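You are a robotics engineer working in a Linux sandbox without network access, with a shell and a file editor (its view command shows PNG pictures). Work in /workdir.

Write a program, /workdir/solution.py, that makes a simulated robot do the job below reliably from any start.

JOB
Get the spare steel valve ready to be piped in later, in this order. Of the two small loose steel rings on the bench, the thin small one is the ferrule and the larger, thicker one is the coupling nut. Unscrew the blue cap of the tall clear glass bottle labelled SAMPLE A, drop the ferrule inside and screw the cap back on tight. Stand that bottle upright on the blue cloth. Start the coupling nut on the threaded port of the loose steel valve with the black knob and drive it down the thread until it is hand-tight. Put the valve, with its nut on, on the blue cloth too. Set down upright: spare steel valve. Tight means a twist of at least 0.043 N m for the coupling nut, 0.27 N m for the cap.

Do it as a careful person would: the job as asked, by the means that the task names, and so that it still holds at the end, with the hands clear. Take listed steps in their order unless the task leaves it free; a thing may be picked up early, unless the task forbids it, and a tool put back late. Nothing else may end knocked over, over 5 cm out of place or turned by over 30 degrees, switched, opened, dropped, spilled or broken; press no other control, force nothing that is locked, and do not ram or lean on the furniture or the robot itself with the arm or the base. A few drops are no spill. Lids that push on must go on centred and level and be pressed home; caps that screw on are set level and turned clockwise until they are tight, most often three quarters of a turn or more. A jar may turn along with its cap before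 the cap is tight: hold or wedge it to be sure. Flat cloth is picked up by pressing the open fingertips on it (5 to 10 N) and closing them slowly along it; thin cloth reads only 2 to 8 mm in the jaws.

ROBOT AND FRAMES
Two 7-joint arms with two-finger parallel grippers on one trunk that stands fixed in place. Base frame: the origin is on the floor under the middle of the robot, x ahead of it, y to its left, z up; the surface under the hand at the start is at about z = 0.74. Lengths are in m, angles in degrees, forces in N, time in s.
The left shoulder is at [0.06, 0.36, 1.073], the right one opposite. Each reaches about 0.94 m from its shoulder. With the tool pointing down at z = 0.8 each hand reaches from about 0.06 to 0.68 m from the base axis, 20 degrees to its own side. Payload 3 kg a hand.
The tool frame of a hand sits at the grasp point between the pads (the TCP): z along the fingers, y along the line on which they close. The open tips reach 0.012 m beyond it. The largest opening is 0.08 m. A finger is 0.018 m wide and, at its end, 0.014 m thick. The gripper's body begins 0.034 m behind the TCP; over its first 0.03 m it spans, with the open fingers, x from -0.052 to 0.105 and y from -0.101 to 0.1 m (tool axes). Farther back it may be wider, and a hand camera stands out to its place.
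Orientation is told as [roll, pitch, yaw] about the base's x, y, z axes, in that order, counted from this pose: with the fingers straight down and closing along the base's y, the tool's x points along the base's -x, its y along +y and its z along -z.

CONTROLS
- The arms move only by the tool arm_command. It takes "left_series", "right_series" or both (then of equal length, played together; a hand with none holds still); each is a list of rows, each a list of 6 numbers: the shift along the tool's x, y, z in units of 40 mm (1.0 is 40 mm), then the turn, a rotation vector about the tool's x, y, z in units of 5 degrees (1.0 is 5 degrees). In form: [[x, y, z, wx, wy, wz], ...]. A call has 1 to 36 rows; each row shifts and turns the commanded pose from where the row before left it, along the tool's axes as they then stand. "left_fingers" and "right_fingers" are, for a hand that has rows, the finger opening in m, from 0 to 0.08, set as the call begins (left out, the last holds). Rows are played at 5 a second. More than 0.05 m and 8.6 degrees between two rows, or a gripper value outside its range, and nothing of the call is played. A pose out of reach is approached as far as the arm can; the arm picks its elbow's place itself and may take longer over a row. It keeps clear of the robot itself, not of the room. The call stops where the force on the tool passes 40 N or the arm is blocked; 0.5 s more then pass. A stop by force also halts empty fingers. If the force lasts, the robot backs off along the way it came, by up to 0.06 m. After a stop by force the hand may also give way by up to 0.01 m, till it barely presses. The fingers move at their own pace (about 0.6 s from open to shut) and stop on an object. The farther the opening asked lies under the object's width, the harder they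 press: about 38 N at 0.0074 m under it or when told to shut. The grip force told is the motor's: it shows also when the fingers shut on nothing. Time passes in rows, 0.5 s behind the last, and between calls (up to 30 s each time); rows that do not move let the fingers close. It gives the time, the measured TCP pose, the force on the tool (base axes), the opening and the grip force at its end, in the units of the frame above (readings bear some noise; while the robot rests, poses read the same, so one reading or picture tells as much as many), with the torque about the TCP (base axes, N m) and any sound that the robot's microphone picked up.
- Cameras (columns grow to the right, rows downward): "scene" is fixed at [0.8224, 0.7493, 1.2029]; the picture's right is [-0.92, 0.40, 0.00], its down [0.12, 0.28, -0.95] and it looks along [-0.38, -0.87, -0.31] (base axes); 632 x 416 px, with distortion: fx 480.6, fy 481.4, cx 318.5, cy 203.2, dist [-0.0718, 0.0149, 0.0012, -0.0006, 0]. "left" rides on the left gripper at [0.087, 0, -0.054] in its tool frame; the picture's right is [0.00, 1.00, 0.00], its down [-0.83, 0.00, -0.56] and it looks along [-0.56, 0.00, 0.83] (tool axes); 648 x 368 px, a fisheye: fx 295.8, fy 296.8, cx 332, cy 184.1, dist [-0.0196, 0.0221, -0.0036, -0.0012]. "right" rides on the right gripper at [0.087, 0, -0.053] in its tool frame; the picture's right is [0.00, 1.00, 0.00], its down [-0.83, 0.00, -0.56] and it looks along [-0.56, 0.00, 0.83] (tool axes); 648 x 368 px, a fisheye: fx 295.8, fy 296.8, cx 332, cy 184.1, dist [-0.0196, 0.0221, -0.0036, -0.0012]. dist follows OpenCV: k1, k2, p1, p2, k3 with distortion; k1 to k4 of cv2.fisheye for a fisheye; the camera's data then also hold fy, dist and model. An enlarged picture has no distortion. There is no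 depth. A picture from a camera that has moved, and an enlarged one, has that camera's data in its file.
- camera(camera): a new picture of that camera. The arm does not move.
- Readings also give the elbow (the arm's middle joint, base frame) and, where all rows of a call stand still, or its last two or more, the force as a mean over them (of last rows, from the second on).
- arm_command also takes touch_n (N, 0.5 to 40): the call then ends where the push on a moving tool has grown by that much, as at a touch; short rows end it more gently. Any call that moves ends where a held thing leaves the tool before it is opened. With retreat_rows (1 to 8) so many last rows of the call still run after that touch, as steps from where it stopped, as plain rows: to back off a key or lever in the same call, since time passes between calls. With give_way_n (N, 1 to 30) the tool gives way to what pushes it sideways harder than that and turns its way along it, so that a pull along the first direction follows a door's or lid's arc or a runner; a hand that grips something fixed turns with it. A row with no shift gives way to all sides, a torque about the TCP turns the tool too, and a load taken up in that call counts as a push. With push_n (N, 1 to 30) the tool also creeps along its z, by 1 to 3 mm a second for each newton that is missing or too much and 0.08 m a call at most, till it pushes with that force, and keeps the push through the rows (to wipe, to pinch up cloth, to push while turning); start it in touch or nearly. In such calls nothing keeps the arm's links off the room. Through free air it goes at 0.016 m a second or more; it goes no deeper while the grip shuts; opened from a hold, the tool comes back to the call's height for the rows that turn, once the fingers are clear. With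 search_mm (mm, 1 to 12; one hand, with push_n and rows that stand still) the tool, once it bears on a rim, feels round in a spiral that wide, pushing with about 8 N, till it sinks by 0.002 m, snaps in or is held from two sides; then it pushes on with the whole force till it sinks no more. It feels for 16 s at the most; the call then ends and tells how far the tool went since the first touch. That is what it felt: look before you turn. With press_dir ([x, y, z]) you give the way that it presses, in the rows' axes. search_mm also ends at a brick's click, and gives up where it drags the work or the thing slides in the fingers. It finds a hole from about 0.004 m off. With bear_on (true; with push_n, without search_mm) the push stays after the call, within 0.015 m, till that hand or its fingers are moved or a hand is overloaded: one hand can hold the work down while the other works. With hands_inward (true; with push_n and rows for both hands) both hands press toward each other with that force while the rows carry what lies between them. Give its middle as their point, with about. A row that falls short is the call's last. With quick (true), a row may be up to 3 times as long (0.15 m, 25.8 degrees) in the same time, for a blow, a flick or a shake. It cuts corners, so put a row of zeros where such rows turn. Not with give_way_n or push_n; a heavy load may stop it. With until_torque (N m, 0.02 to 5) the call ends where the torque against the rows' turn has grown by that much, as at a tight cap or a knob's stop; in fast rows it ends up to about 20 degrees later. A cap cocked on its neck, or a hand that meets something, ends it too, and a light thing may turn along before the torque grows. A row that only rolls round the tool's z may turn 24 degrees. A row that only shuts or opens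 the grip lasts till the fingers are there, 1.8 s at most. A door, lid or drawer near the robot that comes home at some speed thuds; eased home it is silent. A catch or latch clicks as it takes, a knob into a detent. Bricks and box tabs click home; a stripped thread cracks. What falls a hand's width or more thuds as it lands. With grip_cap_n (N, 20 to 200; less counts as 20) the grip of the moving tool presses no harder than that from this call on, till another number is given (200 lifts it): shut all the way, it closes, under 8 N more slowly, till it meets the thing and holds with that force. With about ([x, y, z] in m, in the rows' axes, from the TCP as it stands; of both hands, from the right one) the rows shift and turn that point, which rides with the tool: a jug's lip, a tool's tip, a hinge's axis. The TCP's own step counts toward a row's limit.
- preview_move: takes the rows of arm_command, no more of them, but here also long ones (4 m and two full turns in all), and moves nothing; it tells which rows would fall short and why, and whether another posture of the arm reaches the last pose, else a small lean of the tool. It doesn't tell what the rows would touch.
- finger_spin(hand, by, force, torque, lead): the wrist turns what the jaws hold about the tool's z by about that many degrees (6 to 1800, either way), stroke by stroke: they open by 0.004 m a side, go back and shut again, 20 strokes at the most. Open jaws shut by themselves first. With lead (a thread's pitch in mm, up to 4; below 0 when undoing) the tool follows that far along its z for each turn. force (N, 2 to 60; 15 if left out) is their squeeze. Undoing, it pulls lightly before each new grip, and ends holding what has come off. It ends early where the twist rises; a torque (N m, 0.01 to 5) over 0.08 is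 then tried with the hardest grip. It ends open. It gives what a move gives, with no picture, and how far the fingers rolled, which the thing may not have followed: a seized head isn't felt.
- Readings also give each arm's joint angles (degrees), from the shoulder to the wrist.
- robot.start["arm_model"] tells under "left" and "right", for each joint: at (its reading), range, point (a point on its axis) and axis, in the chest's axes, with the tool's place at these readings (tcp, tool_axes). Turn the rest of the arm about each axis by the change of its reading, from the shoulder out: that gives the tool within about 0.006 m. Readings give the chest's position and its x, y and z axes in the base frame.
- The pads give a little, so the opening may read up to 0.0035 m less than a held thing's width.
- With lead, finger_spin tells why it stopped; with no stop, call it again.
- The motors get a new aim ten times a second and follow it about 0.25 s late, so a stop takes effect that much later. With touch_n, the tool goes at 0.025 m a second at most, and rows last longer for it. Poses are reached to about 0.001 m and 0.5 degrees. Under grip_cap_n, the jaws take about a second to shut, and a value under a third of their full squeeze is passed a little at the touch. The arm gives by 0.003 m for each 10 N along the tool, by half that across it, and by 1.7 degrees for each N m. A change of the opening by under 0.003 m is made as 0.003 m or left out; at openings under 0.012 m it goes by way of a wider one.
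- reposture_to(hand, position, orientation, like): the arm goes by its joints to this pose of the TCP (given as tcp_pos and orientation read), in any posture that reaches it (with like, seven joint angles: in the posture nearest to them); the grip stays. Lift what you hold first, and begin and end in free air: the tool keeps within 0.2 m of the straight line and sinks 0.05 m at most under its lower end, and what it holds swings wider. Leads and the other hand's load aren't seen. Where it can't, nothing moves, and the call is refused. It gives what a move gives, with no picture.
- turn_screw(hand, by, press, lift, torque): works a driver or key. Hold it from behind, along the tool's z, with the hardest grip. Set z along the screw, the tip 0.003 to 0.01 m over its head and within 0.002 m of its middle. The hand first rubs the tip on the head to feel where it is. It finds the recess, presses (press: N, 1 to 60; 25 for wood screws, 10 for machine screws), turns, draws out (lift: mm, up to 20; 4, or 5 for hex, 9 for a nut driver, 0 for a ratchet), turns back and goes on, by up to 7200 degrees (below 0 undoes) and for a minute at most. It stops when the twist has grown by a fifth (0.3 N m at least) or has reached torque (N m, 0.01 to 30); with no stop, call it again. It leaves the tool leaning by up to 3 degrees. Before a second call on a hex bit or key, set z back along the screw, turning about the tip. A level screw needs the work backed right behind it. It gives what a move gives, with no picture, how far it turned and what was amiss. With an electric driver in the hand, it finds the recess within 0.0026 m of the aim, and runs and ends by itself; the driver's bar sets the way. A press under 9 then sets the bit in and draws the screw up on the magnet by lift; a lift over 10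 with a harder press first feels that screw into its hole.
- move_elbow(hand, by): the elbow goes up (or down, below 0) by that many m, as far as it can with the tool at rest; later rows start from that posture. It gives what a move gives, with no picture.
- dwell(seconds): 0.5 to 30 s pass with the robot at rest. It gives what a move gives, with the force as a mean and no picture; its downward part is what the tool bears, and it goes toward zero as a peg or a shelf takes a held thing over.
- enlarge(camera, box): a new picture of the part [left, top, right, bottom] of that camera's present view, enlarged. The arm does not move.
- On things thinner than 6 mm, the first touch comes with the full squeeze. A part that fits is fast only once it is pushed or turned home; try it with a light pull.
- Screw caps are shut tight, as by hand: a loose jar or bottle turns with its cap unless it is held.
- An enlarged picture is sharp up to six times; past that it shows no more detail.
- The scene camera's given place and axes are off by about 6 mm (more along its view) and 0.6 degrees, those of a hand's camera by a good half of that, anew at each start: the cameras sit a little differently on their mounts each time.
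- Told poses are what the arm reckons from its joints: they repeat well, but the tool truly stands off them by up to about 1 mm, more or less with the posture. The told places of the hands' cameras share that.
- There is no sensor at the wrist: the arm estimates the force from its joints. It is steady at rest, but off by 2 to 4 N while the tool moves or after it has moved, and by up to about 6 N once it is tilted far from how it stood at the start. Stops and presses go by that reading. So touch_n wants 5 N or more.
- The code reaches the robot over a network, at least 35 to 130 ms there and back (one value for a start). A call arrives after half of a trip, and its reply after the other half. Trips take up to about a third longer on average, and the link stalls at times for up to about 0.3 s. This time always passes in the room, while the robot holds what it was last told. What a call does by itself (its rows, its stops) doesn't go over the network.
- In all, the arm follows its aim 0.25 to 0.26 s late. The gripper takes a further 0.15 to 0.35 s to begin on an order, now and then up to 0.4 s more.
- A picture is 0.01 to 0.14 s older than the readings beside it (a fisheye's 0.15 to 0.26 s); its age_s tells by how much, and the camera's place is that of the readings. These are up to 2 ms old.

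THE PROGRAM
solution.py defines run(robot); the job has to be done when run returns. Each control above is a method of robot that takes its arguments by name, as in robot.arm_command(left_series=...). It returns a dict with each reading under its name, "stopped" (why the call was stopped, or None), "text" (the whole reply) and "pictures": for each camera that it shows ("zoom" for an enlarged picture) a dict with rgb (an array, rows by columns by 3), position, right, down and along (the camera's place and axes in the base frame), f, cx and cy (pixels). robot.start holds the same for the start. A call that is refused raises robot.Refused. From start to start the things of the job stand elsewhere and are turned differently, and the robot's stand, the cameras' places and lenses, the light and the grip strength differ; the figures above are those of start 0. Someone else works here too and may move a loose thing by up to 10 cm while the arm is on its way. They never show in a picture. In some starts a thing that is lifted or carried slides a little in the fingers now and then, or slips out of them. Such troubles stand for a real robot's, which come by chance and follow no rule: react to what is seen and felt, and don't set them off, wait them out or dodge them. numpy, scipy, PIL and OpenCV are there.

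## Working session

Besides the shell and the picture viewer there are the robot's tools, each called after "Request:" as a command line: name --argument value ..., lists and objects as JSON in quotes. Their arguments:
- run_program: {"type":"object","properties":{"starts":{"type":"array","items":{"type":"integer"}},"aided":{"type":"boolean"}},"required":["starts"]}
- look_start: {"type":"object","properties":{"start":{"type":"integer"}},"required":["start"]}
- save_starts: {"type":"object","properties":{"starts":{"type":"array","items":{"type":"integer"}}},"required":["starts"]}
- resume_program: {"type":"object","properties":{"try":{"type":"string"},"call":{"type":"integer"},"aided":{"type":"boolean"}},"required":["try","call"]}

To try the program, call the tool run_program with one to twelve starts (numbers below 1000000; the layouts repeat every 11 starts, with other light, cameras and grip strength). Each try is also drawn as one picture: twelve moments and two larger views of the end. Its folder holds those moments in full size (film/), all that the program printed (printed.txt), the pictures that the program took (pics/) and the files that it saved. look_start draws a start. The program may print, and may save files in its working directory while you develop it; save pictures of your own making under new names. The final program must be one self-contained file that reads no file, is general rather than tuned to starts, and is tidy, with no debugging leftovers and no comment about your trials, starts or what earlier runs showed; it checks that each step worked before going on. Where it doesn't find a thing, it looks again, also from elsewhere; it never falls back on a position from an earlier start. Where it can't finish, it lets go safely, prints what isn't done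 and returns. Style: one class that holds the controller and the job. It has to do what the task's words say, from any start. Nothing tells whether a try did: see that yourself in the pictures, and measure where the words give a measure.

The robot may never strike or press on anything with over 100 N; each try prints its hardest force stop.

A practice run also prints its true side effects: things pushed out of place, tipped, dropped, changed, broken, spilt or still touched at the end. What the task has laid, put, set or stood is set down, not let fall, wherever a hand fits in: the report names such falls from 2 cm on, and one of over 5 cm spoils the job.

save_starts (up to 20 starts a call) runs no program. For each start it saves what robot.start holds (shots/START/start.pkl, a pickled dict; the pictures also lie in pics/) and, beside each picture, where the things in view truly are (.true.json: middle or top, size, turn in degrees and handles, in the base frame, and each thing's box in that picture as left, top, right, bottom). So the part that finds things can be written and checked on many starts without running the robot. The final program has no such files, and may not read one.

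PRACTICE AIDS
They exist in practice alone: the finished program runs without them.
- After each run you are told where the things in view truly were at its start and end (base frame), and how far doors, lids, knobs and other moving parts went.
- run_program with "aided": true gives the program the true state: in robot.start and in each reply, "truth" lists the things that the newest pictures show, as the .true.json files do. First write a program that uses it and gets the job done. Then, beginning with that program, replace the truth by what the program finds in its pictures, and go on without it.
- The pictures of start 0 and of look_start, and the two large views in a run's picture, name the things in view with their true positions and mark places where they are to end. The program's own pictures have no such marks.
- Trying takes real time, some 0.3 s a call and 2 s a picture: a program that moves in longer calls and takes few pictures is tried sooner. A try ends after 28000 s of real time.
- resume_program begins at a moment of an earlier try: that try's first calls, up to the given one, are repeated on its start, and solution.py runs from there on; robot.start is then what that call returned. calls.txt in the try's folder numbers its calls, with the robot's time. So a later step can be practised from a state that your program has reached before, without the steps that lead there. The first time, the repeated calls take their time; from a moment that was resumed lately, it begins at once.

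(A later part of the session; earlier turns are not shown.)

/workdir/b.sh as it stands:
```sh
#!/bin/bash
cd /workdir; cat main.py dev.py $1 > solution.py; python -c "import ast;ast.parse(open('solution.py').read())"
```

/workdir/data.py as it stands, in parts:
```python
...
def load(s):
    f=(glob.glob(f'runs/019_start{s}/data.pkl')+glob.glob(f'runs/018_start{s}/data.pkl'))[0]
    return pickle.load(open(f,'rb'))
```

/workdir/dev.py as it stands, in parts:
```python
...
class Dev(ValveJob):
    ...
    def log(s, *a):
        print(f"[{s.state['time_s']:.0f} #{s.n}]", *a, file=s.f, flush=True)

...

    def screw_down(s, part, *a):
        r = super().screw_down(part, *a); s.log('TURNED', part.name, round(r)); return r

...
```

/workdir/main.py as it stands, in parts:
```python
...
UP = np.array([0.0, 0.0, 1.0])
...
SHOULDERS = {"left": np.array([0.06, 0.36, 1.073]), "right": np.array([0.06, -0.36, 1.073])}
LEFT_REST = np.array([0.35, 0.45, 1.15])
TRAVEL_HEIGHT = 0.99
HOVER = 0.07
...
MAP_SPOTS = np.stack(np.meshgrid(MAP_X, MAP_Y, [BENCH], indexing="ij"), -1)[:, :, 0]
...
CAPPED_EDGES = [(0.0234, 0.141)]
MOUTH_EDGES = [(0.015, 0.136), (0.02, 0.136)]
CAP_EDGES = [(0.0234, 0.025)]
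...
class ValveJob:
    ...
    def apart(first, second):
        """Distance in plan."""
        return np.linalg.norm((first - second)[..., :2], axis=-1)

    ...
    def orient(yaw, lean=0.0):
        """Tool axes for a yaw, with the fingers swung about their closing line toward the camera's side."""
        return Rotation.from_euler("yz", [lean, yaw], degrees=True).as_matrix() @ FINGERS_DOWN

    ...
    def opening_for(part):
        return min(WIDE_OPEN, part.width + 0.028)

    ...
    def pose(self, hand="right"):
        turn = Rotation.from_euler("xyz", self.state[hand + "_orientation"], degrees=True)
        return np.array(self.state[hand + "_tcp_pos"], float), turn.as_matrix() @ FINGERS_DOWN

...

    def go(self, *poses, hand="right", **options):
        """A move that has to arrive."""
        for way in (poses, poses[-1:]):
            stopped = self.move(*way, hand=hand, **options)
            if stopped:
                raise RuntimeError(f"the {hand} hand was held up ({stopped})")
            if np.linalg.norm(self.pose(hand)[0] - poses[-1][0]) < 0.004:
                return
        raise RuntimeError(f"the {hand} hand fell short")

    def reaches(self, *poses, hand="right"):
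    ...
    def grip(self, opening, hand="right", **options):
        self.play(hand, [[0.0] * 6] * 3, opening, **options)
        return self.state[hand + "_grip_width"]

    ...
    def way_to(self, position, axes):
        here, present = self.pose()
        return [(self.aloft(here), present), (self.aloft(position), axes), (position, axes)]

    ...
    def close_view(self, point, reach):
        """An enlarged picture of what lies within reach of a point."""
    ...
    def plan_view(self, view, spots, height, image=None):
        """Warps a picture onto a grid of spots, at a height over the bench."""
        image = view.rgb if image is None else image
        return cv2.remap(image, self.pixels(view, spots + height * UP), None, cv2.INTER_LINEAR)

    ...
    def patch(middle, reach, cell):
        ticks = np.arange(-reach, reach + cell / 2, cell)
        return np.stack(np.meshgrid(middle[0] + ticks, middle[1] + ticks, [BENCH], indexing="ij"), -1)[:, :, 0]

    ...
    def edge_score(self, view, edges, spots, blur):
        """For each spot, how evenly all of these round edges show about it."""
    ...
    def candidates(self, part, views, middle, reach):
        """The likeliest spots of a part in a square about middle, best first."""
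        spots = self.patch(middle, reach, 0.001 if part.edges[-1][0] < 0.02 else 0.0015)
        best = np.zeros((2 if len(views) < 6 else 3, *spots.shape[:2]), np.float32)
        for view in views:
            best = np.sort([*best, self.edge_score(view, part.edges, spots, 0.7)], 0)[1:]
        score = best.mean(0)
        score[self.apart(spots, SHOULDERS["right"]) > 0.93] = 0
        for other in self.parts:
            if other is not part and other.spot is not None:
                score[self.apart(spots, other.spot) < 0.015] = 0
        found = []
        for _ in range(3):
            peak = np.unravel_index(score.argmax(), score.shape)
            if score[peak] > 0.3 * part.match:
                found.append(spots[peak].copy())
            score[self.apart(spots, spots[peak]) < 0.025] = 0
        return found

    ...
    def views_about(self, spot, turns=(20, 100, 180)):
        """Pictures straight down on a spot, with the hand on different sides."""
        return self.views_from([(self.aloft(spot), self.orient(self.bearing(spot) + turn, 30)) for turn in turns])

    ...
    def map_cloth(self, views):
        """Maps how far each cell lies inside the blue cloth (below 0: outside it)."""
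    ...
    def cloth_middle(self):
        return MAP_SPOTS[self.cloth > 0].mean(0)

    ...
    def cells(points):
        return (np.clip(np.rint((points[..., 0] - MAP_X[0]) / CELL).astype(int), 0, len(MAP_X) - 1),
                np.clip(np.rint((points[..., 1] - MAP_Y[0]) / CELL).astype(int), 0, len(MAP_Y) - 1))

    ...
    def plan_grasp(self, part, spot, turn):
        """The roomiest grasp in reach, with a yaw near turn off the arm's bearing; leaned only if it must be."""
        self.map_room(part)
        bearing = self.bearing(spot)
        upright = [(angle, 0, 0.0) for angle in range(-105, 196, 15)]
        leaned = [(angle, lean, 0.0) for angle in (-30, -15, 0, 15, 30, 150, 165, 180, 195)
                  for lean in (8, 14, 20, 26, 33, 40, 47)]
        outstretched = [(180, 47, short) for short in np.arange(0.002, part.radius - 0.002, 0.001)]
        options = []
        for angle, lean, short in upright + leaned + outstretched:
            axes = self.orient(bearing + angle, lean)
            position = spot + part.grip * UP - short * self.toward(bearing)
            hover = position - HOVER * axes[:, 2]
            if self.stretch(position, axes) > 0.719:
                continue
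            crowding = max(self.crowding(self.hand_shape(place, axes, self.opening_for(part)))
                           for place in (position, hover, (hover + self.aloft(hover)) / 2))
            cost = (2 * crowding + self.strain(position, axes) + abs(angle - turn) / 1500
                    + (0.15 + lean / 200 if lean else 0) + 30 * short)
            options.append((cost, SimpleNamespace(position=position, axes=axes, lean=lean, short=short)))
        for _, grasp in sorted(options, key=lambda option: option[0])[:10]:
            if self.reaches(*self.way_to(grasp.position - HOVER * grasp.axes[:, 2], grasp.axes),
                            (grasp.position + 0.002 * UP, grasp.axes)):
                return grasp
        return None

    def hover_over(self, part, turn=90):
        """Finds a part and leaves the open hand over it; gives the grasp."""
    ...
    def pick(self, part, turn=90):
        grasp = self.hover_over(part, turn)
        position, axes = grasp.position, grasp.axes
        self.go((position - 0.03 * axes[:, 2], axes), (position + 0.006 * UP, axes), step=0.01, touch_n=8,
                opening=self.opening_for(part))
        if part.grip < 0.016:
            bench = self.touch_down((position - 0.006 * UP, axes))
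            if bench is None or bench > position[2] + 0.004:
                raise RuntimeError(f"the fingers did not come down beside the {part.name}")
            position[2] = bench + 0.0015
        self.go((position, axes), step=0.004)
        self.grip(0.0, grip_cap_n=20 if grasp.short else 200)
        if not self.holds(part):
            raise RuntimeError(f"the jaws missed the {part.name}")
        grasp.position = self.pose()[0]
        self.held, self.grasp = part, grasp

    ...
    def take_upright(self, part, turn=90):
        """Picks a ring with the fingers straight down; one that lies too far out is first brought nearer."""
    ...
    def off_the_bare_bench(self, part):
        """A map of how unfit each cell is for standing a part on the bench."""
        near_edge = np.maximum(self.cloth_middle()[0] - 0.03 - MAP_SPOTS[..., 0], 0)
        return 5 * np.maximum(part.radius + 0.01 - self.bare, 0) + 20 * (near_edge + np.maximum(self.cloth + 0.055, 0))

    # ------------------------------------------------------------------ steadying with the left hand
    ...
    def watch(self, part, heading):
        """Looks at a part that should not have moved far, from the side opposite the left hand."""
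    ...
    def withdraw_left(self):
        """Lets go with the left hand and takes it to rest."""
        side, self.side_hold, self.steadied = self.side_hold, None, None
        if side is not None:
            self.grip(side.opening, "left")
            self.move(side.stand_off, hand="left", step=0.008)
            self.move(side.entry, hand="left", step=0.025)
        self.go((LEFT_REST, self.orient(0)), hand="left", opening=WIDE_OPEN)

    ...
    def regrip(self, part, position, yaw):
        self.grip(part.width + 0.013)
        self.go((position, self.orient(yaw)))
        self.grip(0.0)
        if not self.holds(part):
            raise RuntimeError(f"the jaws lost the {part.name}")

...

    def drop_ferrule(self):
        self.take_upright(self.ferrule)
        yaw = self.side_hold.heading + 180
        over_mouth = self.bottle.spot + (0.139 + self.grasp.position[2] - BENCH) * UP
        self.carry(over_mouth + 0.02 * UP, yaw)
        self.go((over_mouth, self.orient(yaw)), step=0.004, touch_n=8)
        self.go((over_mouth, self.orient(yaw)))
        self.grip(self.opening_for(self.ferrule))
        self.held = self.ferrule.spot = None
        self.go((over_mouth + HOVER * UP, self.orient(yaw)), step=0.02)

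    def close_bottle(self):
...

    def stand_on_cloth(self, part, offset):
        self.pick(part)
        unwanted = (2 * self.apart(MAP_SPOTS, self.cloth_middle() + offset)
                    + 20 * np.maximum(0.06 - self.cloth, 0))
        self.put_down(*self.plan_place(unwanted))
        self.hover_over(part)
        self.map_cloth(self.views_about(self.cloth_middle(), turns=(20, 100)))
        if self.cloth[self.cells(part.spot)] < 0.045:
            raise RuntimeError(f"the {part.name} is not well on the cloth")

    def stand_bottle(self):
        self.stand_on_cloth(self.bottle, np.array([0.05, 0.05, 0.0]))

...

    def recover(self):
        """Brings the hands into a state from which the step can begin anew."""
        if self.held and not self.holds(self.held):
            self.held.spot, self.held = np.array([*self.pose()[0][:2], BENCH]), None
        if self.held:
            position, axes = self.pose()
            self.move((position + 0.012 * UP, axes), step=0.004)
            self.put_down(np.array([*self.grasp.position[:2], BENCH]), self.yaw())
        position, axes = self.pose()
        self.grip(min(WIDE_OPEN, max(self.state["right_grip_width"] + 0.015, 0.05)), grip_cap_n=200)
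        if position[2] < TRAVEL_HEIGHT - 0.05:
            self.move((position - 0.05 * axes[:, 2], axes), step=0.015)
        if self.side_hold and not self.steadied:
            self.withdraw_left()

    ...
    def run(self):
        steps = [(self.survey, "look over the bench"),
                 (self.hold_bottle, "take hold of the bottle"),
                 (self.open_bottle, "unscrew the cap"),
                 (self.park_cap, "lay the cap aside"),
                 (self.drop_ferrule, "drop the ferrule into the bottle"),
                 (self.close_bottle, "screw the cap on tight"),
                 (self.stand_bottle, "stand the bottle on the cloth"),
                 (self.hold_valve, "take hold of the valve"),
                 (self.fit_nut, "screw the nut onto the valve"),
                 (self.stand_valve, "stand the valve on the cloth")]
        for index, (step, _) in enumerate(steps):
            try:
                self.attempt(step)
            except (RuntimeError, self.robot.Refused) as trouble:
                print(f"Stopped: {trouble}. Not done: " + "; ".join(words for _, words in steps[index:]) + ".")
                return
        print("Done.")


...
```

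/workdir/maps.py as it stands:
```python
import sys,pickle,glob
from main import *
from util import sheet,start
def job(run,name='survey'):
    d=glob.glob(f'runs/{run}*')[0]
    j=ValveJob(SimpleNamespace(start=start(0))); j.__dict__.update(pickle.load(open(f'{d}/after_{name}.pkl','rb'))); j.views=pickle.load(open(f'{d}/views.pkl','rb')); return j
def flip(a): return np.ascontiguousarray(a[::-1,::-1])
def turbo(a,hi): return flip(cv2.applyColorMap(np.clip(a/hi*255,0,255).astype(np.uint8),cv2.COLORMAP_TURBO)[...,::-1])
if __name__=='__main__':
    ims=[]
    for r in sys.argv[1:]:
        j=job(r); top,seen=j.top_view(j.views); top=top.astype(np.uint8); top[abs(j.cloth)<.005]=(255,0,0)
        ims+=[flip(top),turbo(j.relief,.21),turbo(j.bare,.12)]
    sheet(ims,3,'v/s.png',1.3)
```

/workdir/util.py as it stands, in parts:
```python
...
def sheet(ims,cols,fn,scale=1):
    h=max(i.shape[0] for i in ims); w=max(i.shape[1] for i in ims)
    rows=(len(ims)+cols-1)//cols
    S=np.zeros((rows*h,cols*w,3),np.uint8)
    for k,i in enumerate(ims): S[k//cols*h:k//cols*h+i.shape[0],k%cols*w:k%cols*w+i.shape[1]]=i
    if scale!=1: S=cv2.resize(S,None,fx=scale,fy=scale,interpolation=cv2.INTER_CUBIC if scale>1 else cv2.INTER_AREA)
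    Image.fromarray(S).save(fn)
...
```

```bash
cd /workdir; cat > m4.py <<'E'
from maps import *
from PIL import Image
j=job('021','drop_ferrule'); V=pickle.load(open('runs/023_start11/V.pkl','rb')); b=j.bottle.spot
ims=[cv2.resize(v.rgb,(400,400),interpolation=cv2.INTER_AREA) for v in V]
ims.append(np.array(Image.open(sorted(glob.glob('runs/023_start11/pics/*left.png'))[-1]).convert('RGB'))[:,124:524])
sheet(ims,3,'v/s.png')
sp=j.patch(b,.05,.0005)
for v in V:
    out=[]
    for h in (.008,.010,.012,.014):
        s=j.edge_score(v,[(.0072,h),(.0124,h)],sp,1.)*(j.apart(sp,b)<.022); p=np.unravel_index(s.argmax(),s.shape); out.append((round(float(s.max()),2),np.round((sp[p]-b)[:2]*1e3,1).tolist()))
    print(out)
    rs=np.arange(.012,.026,.001); print('  mouth',[round(float(j.edge_score(v,[(r,.136)],sp,1.)[j.apart(sp,b)<.002].max()),2) for r in rs])
E
python m4.py
```

```text
[(0.5, [-0.5, -1.0]), (0.49, [0.0, -1.5]), (0.48, [0.0, -2.0]), (0.47, [0.5, -3.0])]
  mouth [-0.05, 0.11, 0.36, 0.77, 0.77, 0.77, 0.86, 0.62, 0.04, -0.08, -0.13, -0.1, -0.09, -0.07]
[(0.48, [-0.5, -0.5]), (0.46, [-0.5, -1.5]), (0.46, [0.0, -2.0]), (0.41, [0.5, -3.0])]
  mouth [-0.03, 0.12, 0.36, 0.77, 0.76, 0.75, 0.86, 0.65, 0.05, -0.09, -0.13, -0.11, -0.09, -0.09]
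[(0.51, [-0.5, -0.5]), (0.49, [-0.5, -1.5]), (0.5, [0.0, -2.0]), (0.44, [0.5, -2.5])]
  mouth [-0.0, -0.01, -0.02, 0.0, 0.01, 0.02, 0.04, 0.03, 0.01, -0.02, -0.11, -0.11, -0.08, -0.07]
[(0.95, [-1.5, -0.5]), (0.94, [-1.5, -0.5]), (0.92, [-1.5, -0.5]), (0.9, [-1.5, -0.5])]
  mouth [0.36, 0.52, 0.47, 0.54, 0.62, 0.71, 0.8, 0.59, 0.31, 0.33, 0.41, 0.72, 0.66, 0.43]
[(0.95, [-1.0, -0.5]), (0.95, [-1.0, -0.5]), (0.94, [-1.0, -0.5]), (0.93, [-1.0, -0.5])]
  mouth [0.06, 0.07, 0.08, 0.13, 0.15, 0.2, 0.23, 0.17, 0.05, 0.09, 0.06, 0.16, 0.19, 0.13]
```

View /workdir/v/s.png

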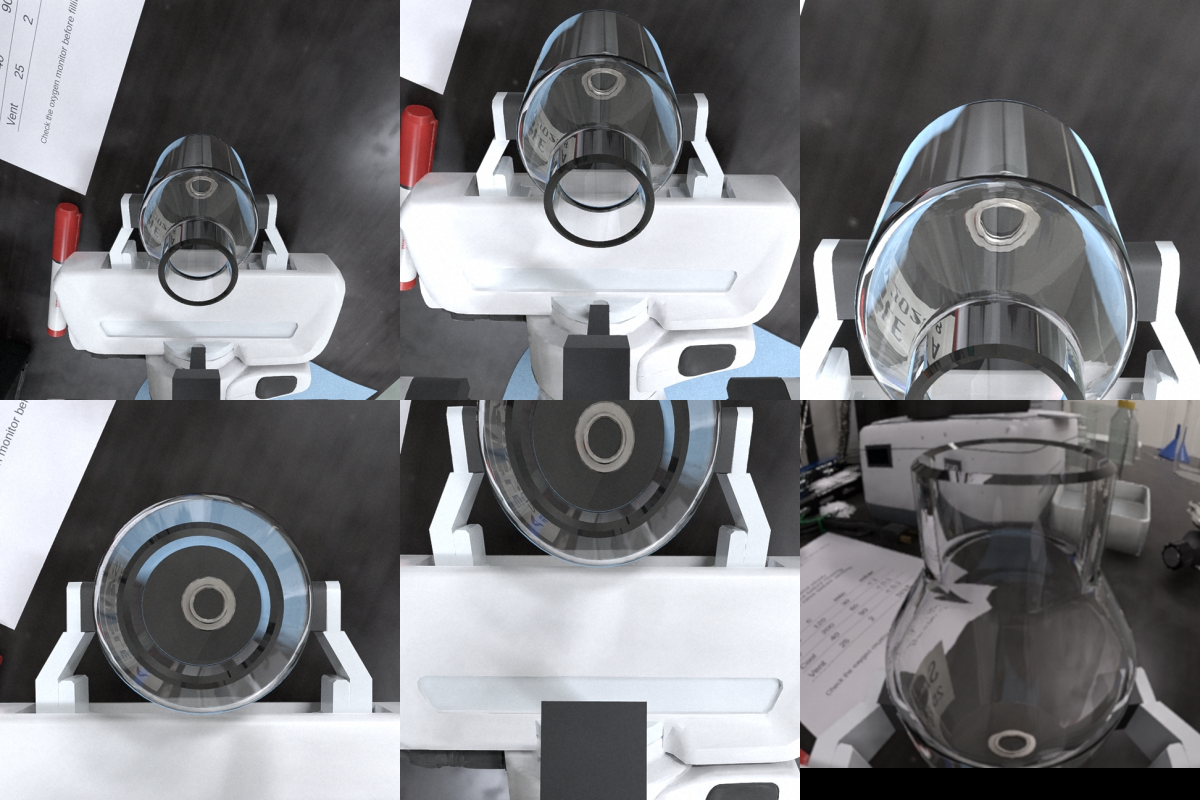

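```bash
cd /workdir; cat > ed.py <<'E'
def edit(pairs, fn='/workdir/main.py'):
    s=open(fn).read()
    for a,b in pairs:
        assert s.count(a)==1,(s.count(a),a)
        s=s.replace(a,b)
    open(fn,'w').write(s)
E
python - <<'E'
from ed import edit
edit([
('MOUTH_EDGES = [(0.015, 0.136), (0.02, 0.136)]','MOUTH_EDGES = [(0.0153, 0.136), (0.0184, 0.136)]'),
('LEFT_REST = np.array([0.35, 0.45, 1.15])','REST = {"left": np.array([0.35, 0.45, 1.15]), "right": np.array([0.45, -0.36, 1.1])}'),
('(LEFT_REST, self.orient(0))','(REST["left"], self.orient(0))'),
('''    def go(self, *poses, hand="right", **options):
        """A move that has to arrive."""
        for way in (poses, poses[-1:]):
''','''    def go(self, *poses, hand="right", within=0.004, **options):
        """A move that has to arrive; it is corrected while it ends farther off than within."""
        for way in (poses, poses[-1:], poses[-1:]):
'''),
('''            if np.linalg.norm(self.pose(hand)[0] - poses[-1][0]) < 0.004:
                return
        raise RuntimeError(f"the {hand} hand fell short")
''','''            miss = np.linalg.norm(self.pose(hand)[0] - poses[-1][0])
            if miss < within:
                return
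        if miss > 0.004:
            raise RuntimeError(f"the {hand} hand fell short")
'''),
('''        self.go((position, self.orient(yaw)))
        self.grip(0.0)''','''        self.go((position, self.orient(yaw)), within=0.001)
        self.grip(0.0)'''),
('''        self.go((position, axes), step=0.004)
        self.grip(0.0, grip_cap_n''','''        self.go((position, axes), step=0.004, within=0.001)
        self.grip(0.0, grip_cap_n'''),
('''            options.append((cost, SimpleNamespace(position=position, axes=axes, lean=lean, short=short)))
''','''            if crowding < 0.9:
                options.append((cost, SimpleNamespace(position=position, axes=axes, lean=lean, short=short)))
'''),
('''score[self.apart(spots, other.spot) < 0.015] = 0''','''score[self.apart(spots, other.spot) < min(other.radius, 0.03)] = 0'''),
('''        return 5 * np.maximum(part.radius + 0.01 - self.bare, 0) + 20 * (near_edge + np.maximum(self.cloth + 0.055, 0))
''','''        far_back = np.maximum(MAP_SPOTS[..., 0] - self.cloth_middle()[0] - 0.08, 0)
        return (5 * np.maximum(part.radius + 0.01 - self.bare, 0) + far_back
                + 20 * (near_edge + np.maximum(self.cloth + 0.055, 0)))
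'''),
('''    def drop_ferrule(self):
        self.take_upright(self.ferrule)
''','''    def bottle_floor(self):
        """The inside of the open bottle's floor, seen straight down through its mouth."""
        spot, axes = self.bottle.spot, self.orient(self.side_hold.heading + 180, 20)
        self.go(*self.way_to(spot + 0.27 * UP - axes @ (self.lens.mount + self.mount_error[:3]), axes), within=0.001)
        spots = self.patch(spot, 0.03, 0.0005)
        floor = self.plan_view(self.close_view(spot + 0.01 * UP, 0.06), spots, 0.01)
        return cv2.GaussianBlur(floor.min(2).astype(float), (0, 0), 2) * (self.apart(spots, spot) < 0.027)

    def drop_ferrule(self):
        self.watch(self.bottle, self.side_hold.heading)
        empty = self.bottle_floor()
        self.take_upright(self.ferrule)
'''),
('''        self.go((over_mouth, self.orient(yaw)), step=0.004, touch_n=8)
        self.go((over_mouth, self.orient(yaw)))
        self.grip(self.opening_for(self.ferrule))
        self.held = self.ferrule.spot = None
        self.go((over_mouth + HOVER * UP, self.orient(yaw)), step=0.02)
''','''        self.go((over_mouth, self.orient(yaw)), step=0.004, within=0.0008, touch_n=8)
        self.grip(self.opening_for(self.ferrule))
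        self.held, self.ferrule.spot = None, self.bottle.spot
        brighter = self.bottle_floor() > 1.25 * empty + 10
        if brighter.sum() < 250:
            raise RuntimeError("the ferrule is not to be seen in the bottle")
        self.ferrule.spot = None
'''),
('''    def stand_on_cloth(self, part, offset):''','''    def on_cloth(self, part):
        self.hover_over(part)
        self.map_cloth(self.views_about(self.cloth_middle(), turns=(20, 100)))
        return self.cloth[self.cells(part.spot)] > 0.045

    def stand_on_cloth(self, part, offset):'''),
('''        self.hover_over(part)
        self.map_cloth(self.views_about(self.cloth_middle(), turns=(20, 100)))
        if self.cloth[self.cells(part.spot)] < 0.045:
''','''        if not self.on_cloth(part):
'''),
('''    def recover(self):''','''    def finish(self):
        if not self.on_cloth(self.bottle):
            self.stand_bottle()
        self.go(*self.way_to(REST["right"], self.orient(45)))

    def recover(self):'''),
('''"stand the valve on the cloth")]''','''"stand the valve on the cloth"),
                 (self.finish, "check that the bottle is still on the cloth")]'''),
])
edit([('''    def screw_down(s, part, *a):''','''    def in_hand(s, when):
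        p, R = s.pose(); part = s.held; s.tag = 'hand_' + part.name; s.T.pop(s.NAMES[part.name], None); s.close_view(p, .04); s.tag = ''; t = s.T.get(s.NAMES[part.name])
        s.log('INHAND', when, part.name, 'pic', s.npic, t and (np.round((np.array(t['centre']) - p) @ R * 1e3, 1), 'tilt', t.get('tilt')), s.state['right_grip_width'])

    def pick(s, *a):
        super().pick(*a); s.in_hand('pick')

    def carry(s, *a):
        super().carry(*a); s.in_hand('carry')

    floor = None

    def bottle_floor(s):
        s.tag = 'floor'; r = super().bottle_floor()
        if s.floor is not None: s.log('FLOOR', (r > 1.25 * s.floor + 10).sum())
        s.floor = r; return r

    def screw_down(s, part, *a):''')],'/workdir/dev.py')
E
./b.sh
```

```text
(no output)
```

Request:
run_program --starts '[12,14,17,20,21,13]' --aided true

```text
start 12: the program ran to its end; ended at 744 s after 417 calls; force stops 0; side effects: none; picture: runs/024_start12/film.png
truly, at the start (base frame, m): lab bottle middle [0.49, -0.218, 0.808], turned -128.0 degrees; steel ferrule middle [0.853, -0.144, 0.744], turned 164.0 degrees; wiping cloth middle [0.367, 0.098, 0.741], its own corners [[0.244, 0.224, 0.741], [0.24, -0.015, 0.741], [0.481, -0.022, 0.741], [0.486, 0.217, 0.741]], 100% lying open; spare angle valve middle [0.39, -0.497, 0.79], turned -39.0 degrees; slit foam collar middle [0.715, -0.436, 0.907]; front organiser lid middle [0.647, 0.227, 0.896], turned to -0.0 degrees (shut 0.0, open 100.0); cap middle [0.49, -0.218, 0.869], turned -128.0 degrees; foam pad middle [0.712, -0.434, 0.882]; ultrasonic cleaner lid middle [0.712, -0.446, 0.867], turned to -0.0 degrees (shut 0.0, open 100.0); spare valve knob middle [0.346, -0.465, 0.764], turned to -0.0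 degrees (shut 0.0, open 180.0); second organiser lid middle [0.704, 0.227, 0.896], turned to -0.0 degrees (shut 0.0, open 100.0); soapy water tray middle [0.528, -0.45, 0.761], turned -90.0 degrees; measuring jug middle [0.59, -0.7, 0.812], turned -70.0 degrees; third organiser lid middle [0.761, 0.227, 0.896], turned to -0.0 degrees (shut 0.0, open 100.0); ultrasonic cleaner start key middle [0.704, -0.343, 0.815], slid to -0.0 (shut 0.0, open 0.002)
truly, at the end (base frame, m): lab bottle middle [0.419, 0.152, 0.809], turned -128.0 degrees; steel ferrule middle [0.42, 0.151, 0.75], turned -173.0 degrees; wiping cloth middle [0.367, 0.098, 0.741], its own corners [[0.244, 0.224, 0.741], [0.24, -0.015, 0.741], [0.481, -0.022, 0.741], [0.486, 0.217, 0.741]], 100% lying open; spare angle valve middle [0.381, 0.032, 0.791], turned 142.0 degrees; slit foam collar middle [0.715, -0.436, 0.907]; foam pad middle [0.712, -0.434, 0.882]; ultrasonic cleaner lid middle [0.712, -0.446, 0.867], turned to -0.0 degrees (shut 0.0, open 100.0); soapy water tray middle [0.528, -0.45, 0.761], turned -90.0 degrees; lid middle [0.54, 0.39, 0.829], turned -90.0 degrees; ultrasonic cleaner start key middle [0.704, -0.343, 0.815], slid to -0.0 (shut 0.0, open 0.002); lid middle [0.54, 0.31, 0.829], turned -90.0 degrees; cap middle [0.419, 0.152, 0.869], turned -178.0 degrees; silica gel jar middle [0.54, 0.39, 0.786], turned -90.0 degrees; ultrasonic cleaner middle [0.721, -0.444, 0.802], turned -91.0 degrees; silica sand jar middle [0.54, 0.31, 0.786], turned -90.0 degrees; front organiser lid middle [0.647, 0.227, 0.896], turned to -0.0 degrees (shut 0.0, open 100.0)
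truly, parts that move: front organiser lid turns from 0 (shut) to 100 (open) degrees: -0 at the start, -0 to -0 on the way, -0 at the end; ultrasonic cleaner lid turns from 0 (shut) to 100 (open) degrees: -0 at the start, -0 to -0 on the way, -0 at the end; spare valve knob turns from 0 (shut) to 180 (open) degrees: -0 at the start, -0 to -0 on the way, 0 at the end; second organiser lid turns from 0 (shut) to 100 (open) degrees: -0 at the start, -0 to -0 on the way, -0 at the end; third organiser lid turns from 0 (shut) to 100 (open) degrees: -0 at the start, -0 to -0 on the way, -0 at the end; ultrasonic cleaner start key slides from 0 (shut) to 2 (open) mm: -0 at the start, -0 to -0 on the way, -0 at the end; lower rod holder bolt turns from 0 (shut) to 360 (open) degrees: 0 at the start, 0 to 0 on the way, 0 at the end; lower rod holder slides from 0 (shut) to 170 (open) mm: 0 at the start, 0 to 0 on the way, 0 at the end
trouble 375 stand_valve the valve is not well on the cloth
Done.

start 14: the program ran to its end; ended at 425 s after 314 calls; force stops 0; side effects: none; picture: runs/024_start14/film.png
truly, at the start (base frame, m): lab bottle middle [0.541, -0.294, 0.808], turned 100.0 degrees; steel ferrule middle [0.676, -0.379, 0.744], turned 121.0 degrees; wiping cloth middle [0.367, -0.002, 0.741], its own corners [[0.244, 0.124, 0.741], [0.24, -0.115, 0.741], [0.481, -0.122, 0.741], [0.486, 0.117, 0.741]], 100% lying open; spare angle valve middle [0.299, -0.269, 0.79], turned 68.0 degrees; front organiser lid middle [0.647, 0.127, 0.896], turned to -0.0 degrees (shut 0.0, open 100.0); centring ring middle [0.646, 0.023, 0.832], turned 70.0 degrees; second organiser lid middle [0.704, 0.127, 0.896], turned to -0.0 degrees (shut 0.0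, open 100.0); centring ring middle [0.644, 0.075, 0.832], turned 30.0 degrees; slit foam collar middle [0.715, -0.536, 0.907]; cap middle [0.541, -0.294, 0.869], turned 100.0 degrees; third organiser lid middle [0.761, 0.127, 0.896], turned to -0.0 degrees (shut 0.0, open 100.0); centring ring middle [0.646, 0.127, 0.832], turned -10.0 degrees; flange clamp middle [0.748, 0.042, 0.836], turned -90.0 degrees; foam pad middle [0.712, -0.534, 0.882]; ultrasonic cleaner lid middle [0.712, -0.546, 0.867], turned to -0.0 degrees (shut 0.0, open 100.0); centring ring middle [0.644, 0.179, 0.832], turned -50.0 degrees
truly, at the end (base frame, m): lab bottle middle [0.422, 0.042, 0.809], turned 93.0 degrees; steel ferrule middle [0.42, 0.044, 0.75], turned -50.0 degrees; wiping cloth middle [0.367, -0.002, 0.741], its own corners [[0.244, 0.124, 0.741], [0.24, -0.115, 0.741], [0.481, -0.122, 0.741], [0.486, 0.117, 0.741]], 100% lying open; spare angle valve middle [0.299, -0.269, 0.79], turned 68.0 degrees; spare valve knob middle [0.281, -0.322, 0.764], turned to -0.0 degrees (shut 0.0, open 180.0); cap middle [0.422, 0.042, 0.87], turned 53.0 degrees; marker pen middle [0.605, -0.125, 0.749], turned -82.0 degrees; lid middle [0.54, 0.29, 0.829], turned -90.0 degrees; centring ring middle [0.646, 0.023, 0.832], turned 70.0 degrees; soapy water tray middle [0.528, -0.55, 0.761], turned -90.0 degrees; lid middle [0.54, 0.21, 0.829], turned -90.0 degrees; silica gel jar middle [0.54, 0.29, 0.786], turned -90.0 degrees; ultrasonic cleaner start key middle [0.704, -0.443, 0.815], slid to -0.0 (shut 0.0, open 0.002)
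truly, parts that move: front organiser lid turns from 0 (shut) to 100 (open) degrees: -0 at the start, -0 to -0 on the way, -0 at the end; second organiser lid turns from 0 (shut) to 100 (open) degrees: -0 at the start, -0 to -0 on the way, -0 at the end; third organiser lid turns from 0 (shut) to 100 (open) degrees: -0 at the start, -0 to -0 on the way, -0 at the end; ultrasonic cleaner lid turns from 0 (shut) to 100 (open) degrees: -0 at the start, -0 to -0 on the way, -0 at the end; ultrasonic cleaner start key slides from 0 (shut) to 2 (open) mm: -0 at the start, -0 to -0 on the way, -0 at the end; spare valve knob turns from 0 (shut) to 180 (open) degrees: -0 at the start, -0 to -0 on the way, -0 at the end; rear organiser lid turns from 0 (shut) to 100 (open) degrees: -0 at the start, -0 to -0 on the way, -0 at the end
trouble 234 hold_valve there is no room to work on the valve
trouble 260 hold_valve there is no room to work on the valve
trouble 286 hold_valve there is no room to work on the valve
trouble 312 hold_valve there is no room to work on the valve
Stopped: there is no room to work on the valve. Not done: take hold of the valve; screw the nut onto the valve; stand the valve on the cloth; check that the bottle is still on the cloth.

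start 17: the program ran to its end; ended at 98 s after 141 calls; force stops 0; side effects: none; picture: runs/024_start17/film.png
truly, at the start (base frame, m): lab bottle middle [0.587, -0.384, 0.808], turned 0.0 degrees; steel ferrule middle [0.731, -0.294, 0.744], turned 78.0 degrees; wiping cloth middle [0.417, -0.052, 0.741], its own corners [[0.294, 0.074, 0.741], [0.29, -0.165, 0.741], [0.531, -0.172, 0.741], [0.536, 0.067, 0.741]], 100% lying open; spare angle valve middle [0.439, -0.269, 0.79], turned 6.0 degrees; cap middle [0.587, -0.384, 0.869], turned 0.0 degrees; front organiser lid middle [0.697, 0.077, 0.896], turned to -0.0 degrees (shut 0.0, open 100.0); spare valve knob middle [0.385, -0.278, 0.764], turned to -0.0 degrees (shut 0.0, open 180.0); lid middle [0.59, 0.16, 0.829], turned -90.0 degrees; second organiser lid middle [0.754, 0.077, 0.896], turned to -0.0 degrees (shut 0.0, open 100.0); third organiser lid middle [0.811, 0.077, 0.896], turned to -0.0 degrees (shut 0.0, open 100.0); lid middle [0.59, 0.24, 0.829], turned -90.0 degrees; silica sand jar middle [0.59, 0.16, 0.786], turned -90.0 degrees
truly, at the end (base frame, m): lab bottle middle [0.587, -0.384, 0.808], turned 0.0 degrees; steel ferrule middle [0.731, -0.294, 0.744], turned 78.0 degrees; wiping cloth middle [0.417, -0.052, 0.741], its own corners [[0.294, 0.074, 0.741], [0.29, -0.165, 0.741], [0.531, -0.172, 0.741], [0.536, 0.067, 0.741]], 100% lying open; spare angle valve middle [0.439, -0.269, 0.79], turned 6.0 degrees; cap middle [0.587, -0.384, 0.869], turned 0.0 degrees; ultrasonic cleaner start key middle [0.754, -0.493, 0.815], slid to -0.0 (shut 0.0, open 0.002); slit foam collar middle [0.765, -0.586, 0.907]; foam pad middle [0.762, -0.584, 0.882];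 ultrasonic cleaner lid middle [0.762, -0.596, 0.867], turned to -0.0 degrees (shut 0.0, open 100.0); method sheet middle [0.784, -0.346, 0.74], its own corners [[0.657, -0.253, 0.74], [0.655, -0.435, 0.74], [0.912, -0.439, 0.74], [0.914, -0.257, 0.74]], 100% lying open; soapy water tray middle [0.578, -0.6, 0.761], turned -90.0 degrees; spare valve knob middle [0.385, -0.278, 0.764], turned to -0.0 degrees (shut 0.0, open 180.0); marker pen middle [0.655, -0.175, 0.749], turned -82.0 degrees; spare lead plug middle [0.784, -0.458, 0.748], turned -90.0 degrees; ultrasonic cleaner middle [0.771, -0.594, 0.802], turned -91.0 degrees; coupling nut middle [0.9, -0.365, 0.748], turned -90.0 degrees
truly, parts that move: front organiser lid turns from 0 (shut) to 100 (open) degrees: -0 at the start, -0 to -0 on the way, -0 at the end; spare valve knob turns from 0 (shut) to 180 (open) degrees: -0 at the start, -0 to -0 on the way, -0 at the end; second organiser lid turns from 0 (shut) to 100 (open) degrees: -0 at the start, -0 to -0 on the way, -0 at the end; third organiser lid turns from 0 (shut) to 100 (open) degrees: -0 at the start, -0 to -0 on the way, -0 at the end; ultrasonic cleaner start key slides from 0 (shut) to 2 (open) mm: -0 at the start, -0 to -0 on the way, -0 at the end; ultrasonic cleaner lid turns from 0 (shut) to 100 (open) degrees: -0 at the start, -0 to -0 on the way, -0 at the end; rear organiser lid turns from 0 (shut) to 100 (open) degrees: -0 at the start, -0 to -0 on the way, -0 at the end; lower rod holder bolt turns from 0 (shut) to 360 (open) degrees: 0 at the start, 0 to 0 on the way, 0 at the end
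trouble 65 hold_bottle there is no room to work on the bottle
trouble 90 hold_bottle there is no room to work on the bottle
trouble 115 hold_bottle there is no room to work on the bottle
trouble 140 hold_bottle there is no room to work on the bottle
Stopped: there is no room to work on the bottle. Not done: take hold of the bottle; unscrew the cap; lay the cap aside; drop the ferrule into the bottle; screw the cap on tight; stand the bottle on the cloth; take hold of the valve; screw the nut onto the valve; stand the valve on the cloth; check that the bottle is still on the cloth.

start 20: the program ran to its end; ended at 766 s after 423 calls; force stops 0; side effects: none; picture: runs/024_start20/film.png
truly, at the start (base frame, m): lab bottle middle [0.54, -0.239, 0.808], turned 30.0 degrees; steel ferrule middle [0.707, -0.332, 0.744], turned -38.0 degrees; wiping cloth middle [0.417, 0.048, 0.741], its own corners [[0.294, 0.174, 0.741], [0.29, -0.065, 0.741], [0.531, -0.072, 0.741], [0.536, 0.167, 0.741]], 100% lying open; spare angle valve middle [0.348, -0.418, 0.79], turned -37.0 degrees; front organiser lid middle [0.697, 0.177, 0.896], turned to -0.0 degrees (shut 0.0, open 100.0); second organiser lid middle [0.754, 0.177, 0.896], turned to -0.0 degrees (shut 0.0, open 100.0); cap middle [0.54, -0.239, 0.869], turned 30.0 degrees; third organiser lid middle [0.811, 0.177, 0.896], turned to -0.0 degrees (shut 0.0, open 100.0); lid middle [0.59, 0.26, 0.829], turned -90.0 degrees; slit foam collar middle [0.765, -0.486, 0.907]; flange clamp middle [0.798, 0.092, 0.836], turned -90.0 degrees; foam pad middle [0.762, -0.484, 0.882]; marker pen middle [0.655, -0.075, 0.749], turned -82.0 degrees; flange clamp middle [0.796, 0.18, 0.836], turned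 -90.0 degrees; ultrasonic cleaner lid middle [0.762, -0.496, 0.867], turned to -0.0 degrees (shut 0.0, open 100.0); rear organiser lid middle [0.868, 0.177, 0.896], turned to -0.0 degrees (shut 0.0, open 100.0)
truly, at the end (base frame, m): lab bottle middle [0.468, 0.093, 0.809], turned 29.0 degrees; steel ferrule middle [0.468, 0.095, 0.75], turned 152.0 degrees; wiping cloth middle [0.417, 0.048, 0.741], its own corners [[0.294, 0.174, 0.741], [0.29, -0.065, 0.741], [0.531, -0.072, 0.741], [0.536, 0.167, 0.741]], 100% lying open; spare angle valve middle [0.347, 0.057, 0.791], turned 61.0 degrees; slit foam collar middle [0.765, -0.486, 0.907]; soapy water tray middle [0.578, -0.5, 0.761], turned -90.0 degrees; foam pad middle [0.762, -0.484, 0.882]; lid middle [0.59, 0.34, 0.829], turned -90.0 degrees; ultrasonic cleaner lid middle [0.762, -0.496, 0.867], turned to -0.0 degrees (shut 0.0, open 100.0); ultrasonic cleaner start key middle [0.754, -0.393, 0.815], slid to -0.0 (shut 0.0, open 0.002); lid middle [0.59, 0.26, 0.829], turned -90.0 degrees
truly, parts that move: front organiser lid turns from 0 (shut) to 100 (open) degrees: -0 at the start, -0 to -0 on the way, -0 at the end; second organiser lid turns from 0 (shut) to 100 (open) degrees: -0 at the start, -0 to -0 on the way, -0 at the end; third organiser lid turns from 0 (shut) to 100 (open) degrees: -0 at the start, -0 to -0 on the way, -0 at the end; ultrasonic cleaner lid turns from 0 (shut) to 100 (open) degrees: -0 at the start, -0 to -0 on the way, -0 at the end; rear organiser lid turns from 0 (shut) to 100 (open) degrees: -0 at the start, -0 to -0 on the way, -0 at the end; ultrasonic cleaner start key slides from 0 (shut) to 2 (open) mm: -0 at the start, -0 to -0 on the way, -0 at the end;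 spare valve knob turns from 0 (shut) to 180 (open) degrees: -0 at the start, -0 to -0 on the way, 0 at the end; flange clamp jaw turns from 0 (shut) to 110 (open) degrees: -0 at the start, -0 to -0 on the way, -0 at the end
trouble 381 stand_valve the valve is not well on the cloth
Done.

start 21: the program ran to its end; ended at 637 s after 412 calls; force stops 0; side effects: spare valve is still touched; picture: runs/024_start21/film.png
truly, at the start (base frame, m): lab bottle middle [0.592, -0.28, 0.808], turned 124.0 degrees; steel ferrule middle [0.81, -0.155, 0.744], turned -3.0 degrees; wiping cloth middle [0.467, 0.098, 0.741], its own corners [[0.345, 0.224, 0.741], [0.34, -0.015, 0.741], [0.581, -0.022, 0.741], [0.586, 0.217, 0.741]], 100% lying open; spare angle valve middle [0.378, -0.392, 0.79], turned -173.0 degrees; cap middle [0.592, -0.28, 0.869], turned 124.0 degrees; spare valve knob middle [0.432, -0.382, 0.764], turned to -0.0 degrees (shut 0.0, open 180.0); soapy water tray middle [0.628, -0.45, 0.761], turned -90.0 degrees; slit foam collar middle [0.815, -0.437, 0.907]; front organiser lid middle [0.747, 0.227, 0.896], turned to -0.0 degrees (shut 0.0, open 100.0); foam pad middle [0.812, -0.434, 0.882]
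truly, at the end (base frame, m): lab bottle middle [0.517, 0.15, 0.809], turned 119.0 degrees; steel ferrule middle [0.514, 0.159, 0.75], turned 31.0 degrees; wiping cloth middle [0.467, 0.098, 0.741], its own corners [[0.345, 0.224, 0.741], [0.34, -0.015, 0.741], [0.581, -0.022, 0.741], [0.586, 0.217, 0.741]], 100% lying open; spare angle valve middle [0.456, -0.384, 0.79], turned -166.0 degrees; spare valve knob middle [0.508, -0.368, 0.764], turned to 0.0 degrees (shut 0.0, open 180.0); slit foam collar middle [0.815, -0.437, 0.907]; soapy water tray middle [0.628, -0.45, 0.761], turned -90.0 degrees; foam pad middle [0.812, -0.434, 0.882]; ultrasonic cleaner lid middle [0.812, -0.446, 0.867], turned to -0.0 degrees (shut 0.0, open 100.0); ultrasonic cleaner start key middle [0.804, -0.343, 0.815], slid to -0.0 (shut 0.0, open 0.002); lab thermometer middle [0.36, -0.6, 0.745], turned -90.0 degrees; ultrasonic cleaner middle [0.821, -0.444, 0.802], turned -92.0 degrees; lower rod holder bolt middle [1.037, -0.451, 1.075], turned to 0.0 degrees (shut 0.0, open 360.0); lower rod holder middle [1.037, -0.488, 1.078], slid to 0.0 (shut 0.0, open 0.17); spare lead plug middle [0.834, -0.308, 0.748], turned -90.0 degrees; method sheet middle [0.835, -0.195, 0.74], its own corners [[0.709, -0.1, 0.74], [0.704, -0.282, 0.74], [0.96, -0.29, 0.74], [0.966, -0.108, 0.74]], 100% lying open
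truly, parts that move: spare valve knob turns from 0 (shut) to 180 (open) degrees: -0 at the start, -0 to -0 on the way, 0 at the end; front organiser lid turns from 0 (shut) to 100 (open) degrees: -0 at the start, -0 to -0 on the way, -0 at the end; ultrasonic cleaner lid turns from 0 (shut) to 100 (open) degrees: -0 at the start, -0 to -0 on the way, -0 at the end; ultrasonic cleaner start key slides from 0 (shut) to 2 (open) mm: -0 at the start, -0 to -0 on the way, -0 at the end; lower rod holder bolt turns from 0 (shut) to 360 (open) degrees: 0 at the start, 0 to 0 on the way, 0 at the end; lower rod holder slides from 0 (shut) to 170 (open) mm: 0 at the start, 0 to 0 on the way, 0 at the end; second organiser lid turns from 0 (shut) to 100 (open) degrees: -0 at the start, -0 to -0 on the way, -0 at the end; third organiser lid turns from 0 (shut) to 100 (open) degrees: -0 at the start, -0 to -0 on the way, -0 at the end
trouble 259 fit_nut the jaws missed the nut
trouble 313 fit_nut the nut is not to be found within reach
trouble 362 fit_nut the nut is not to be found within reach
trouble 411 fit_nut the nut is not to be found within reach
Stopped: the nut is not to be found within reach. Not done: screw the nut onto the valve; stand the valve on the cloth; check that the bottle is still on the cloth.

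start 13: the program ran to its end; ended at 236 s after 132 calls; force stops 0; side effects: reagent bottle is still touched; picture: runs/024_start13/film.png
truly, at the start (base frame, m): lab bottle middle [0.513, -0.234, 0.808], turned -14.0 degrees; steel ferrule middle [0.726, -0.148, 0.744], turned -107.0 degrees; wiping cloth middle [0.367, 0.098, 0.741], its own corners [[0.244, 0.224, 0.741], [0.24, -0.015, 0.741], [0.481, -0.022, 0.741], [0.486, 0.217, 0.741]], 100% lying open; spare angle valve middle [0.309, -0.196, 0.79], turned -144.0 degrees; cap middle [0.513, -0.234, 0.869], turned -14.0 degrees; front organiser lid middle [0.647, 0.227, 0.896], turned to -0.0 degrees (shut 0.0, open 100.0); second organiser lid middle [0.704, 0.227, 0.896], turned to -0.0 degrees (shut 0.0, open 100.0); third organiser lid middle [0.761, 0.227, 0.896], turned to -0.0 degrees (shut 0.0, open 100.0); slit foam collar middle [0.715, -0.436, 0.907]; flange clamp jaw middle [0.769, 0.142, 0.836], turned to -0.0 degrees (shut 0.0, open 110.0); foam pad middle [0.712, -0.434, 0.882]; rear organiser lid middle [0.818, 0.227, 0.896], turned to -0.0 degrees (shut 0.0, open 100.0); ultrasonic cleaner lid middle [0.712, -0.446, 0.867], turned to -0.0 degrees (shut 0.0, open 100.0); hose nozzle middle [0.815, 0.149, 0.851], turned 30.0 degrees; marker pen middle [0.605, -0.025, 0.749], turned -82.0 degrees; spare valve knob middle [0.352, -0.162, 0.764], turned to -0.0 degrees (shut 0.0, open 180.0)
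truly, at the end (base frame, m): lab bottle middle [0.437, -0.08, 0.808], turned -14.0 degrees; steel ferrule middle [0.726, -0.148, 0.744], turned -107.0 degrees; wiping cloth middle [0.367, 0.098, 0.741], its own corners [[0.244, 0.224, 0.741], [0.24, -0.015, 0.741], [0.481, -0.022, 0.741], [0.486, 0.217, 0.741]], 100% lying open; spare angle valve middle [0.309, -0.196, 0.79], turned -144.0 degrees; spare valve knob middle [0.352, -0.162, 0.764], turned to -0.0 degrees (shut 0.0, open 180.0); cap middle [0.48, -0.208, 0.753], turned 44.0 degrees; marker pen middle [0.605, -0.025, 0.749], turned -82.0 degrees; method sheet middle [0.734, -0.196, 0.74], its own corners [[0.607, -0.103, 0.74], [0.605, -0.285, 0.74], [0.862, -0.289, 0.74], [0.864, -0.107, 0.74]], 100% lying open; front organiser lid middle [0.647, 0.227, 0.896], turned to -0.0 degrees (shut 0.0, open 100.0); lid middle [0.54, 0.31, 0.829], turned -90.0 degrees; ultrasonic cleaner start key middle [0.704, -0.343, 0.815], slid to -0.0 (shut 0.0, open 0.002); second organiser lid middle [0.704, 0.227, 0.896], turned to -0.0 degrees (shut 0.0, open 100.0); spare lead plug middle [0.734, -0.308, 0.748], turned -90.0 degrees; label sheet middle [0.81, 0.013, 0.741], its own corners [[0.741, 0.059, 0.74], [0.73, -0.01, 0.74], [0.878, -0.033, 0.74], [0.889, 0.036, 0.74]], 100% lying open; soapy water tray middle [0.528, -0.45, 0.761], turned -90.0 degrees; backing slip middle [0.798, 0.073, 0.741], its own corners [[0.76, 0.096, 0.74], [0.757, 0.056, 0.74], [0.837, 0.051, 0.74], [0.839, 0.09, 0.74]], 100% lying open
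truly, parts that move: front organiser lid turns from 0 (shut) to 100 (open) degrees: -0 at the start, -0 to -0 on the way, -0 at the end; second organiser lid turns from 0 (shut) to 100 (open) degrees: -0 at the start, -0 to -0 on the way, -0 at the end; third organiser lid turns from 0 (shut) to 100 (open) degrees: -0 at the start, -0 to -0 on the way, -0 at the end; flange clamp jaw turns from 0 (shut) to 110 (open) degrees: -0 at the start, -0 to -0 on the way, -0 at the end; rear organiser lid turns from 0 (shut) to 100 (open) degrees: -0 at the start, -0 to -0 on the way, -0 at the end; ultrasonic cleaner lid turns from 0 (shut) to 100 (open) degrees: -0 at the start, -0 to -0 on the way, -0 at the end; spare valve knob turns from 0 (shut) to 180 (open) degrees: -0 at the start, -0 to -0 on the way, -0 at the end; ultrasonic cleaner start key slides from 0 (shut) to 2 (open) mm: -0 at the start, -0 to -0 on the way, -0 at the end
trouble 110 drop_ferrule the right hand fell short
trouble 117 drop_ferrule the right hand fell short
trouble 124 drop_ferrule the right hand fell short
trouble 131 drop_ferrule the right hand fell short
Stopped: the right hand fell short. Not done: drop the ferrule into the bottle; screw the cap on tight; stand the bottle on the cloth; take hold of the valve; screw the nut onto the valve; stand the valve on the cloth; check that the bottle is still on the cloth.
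```

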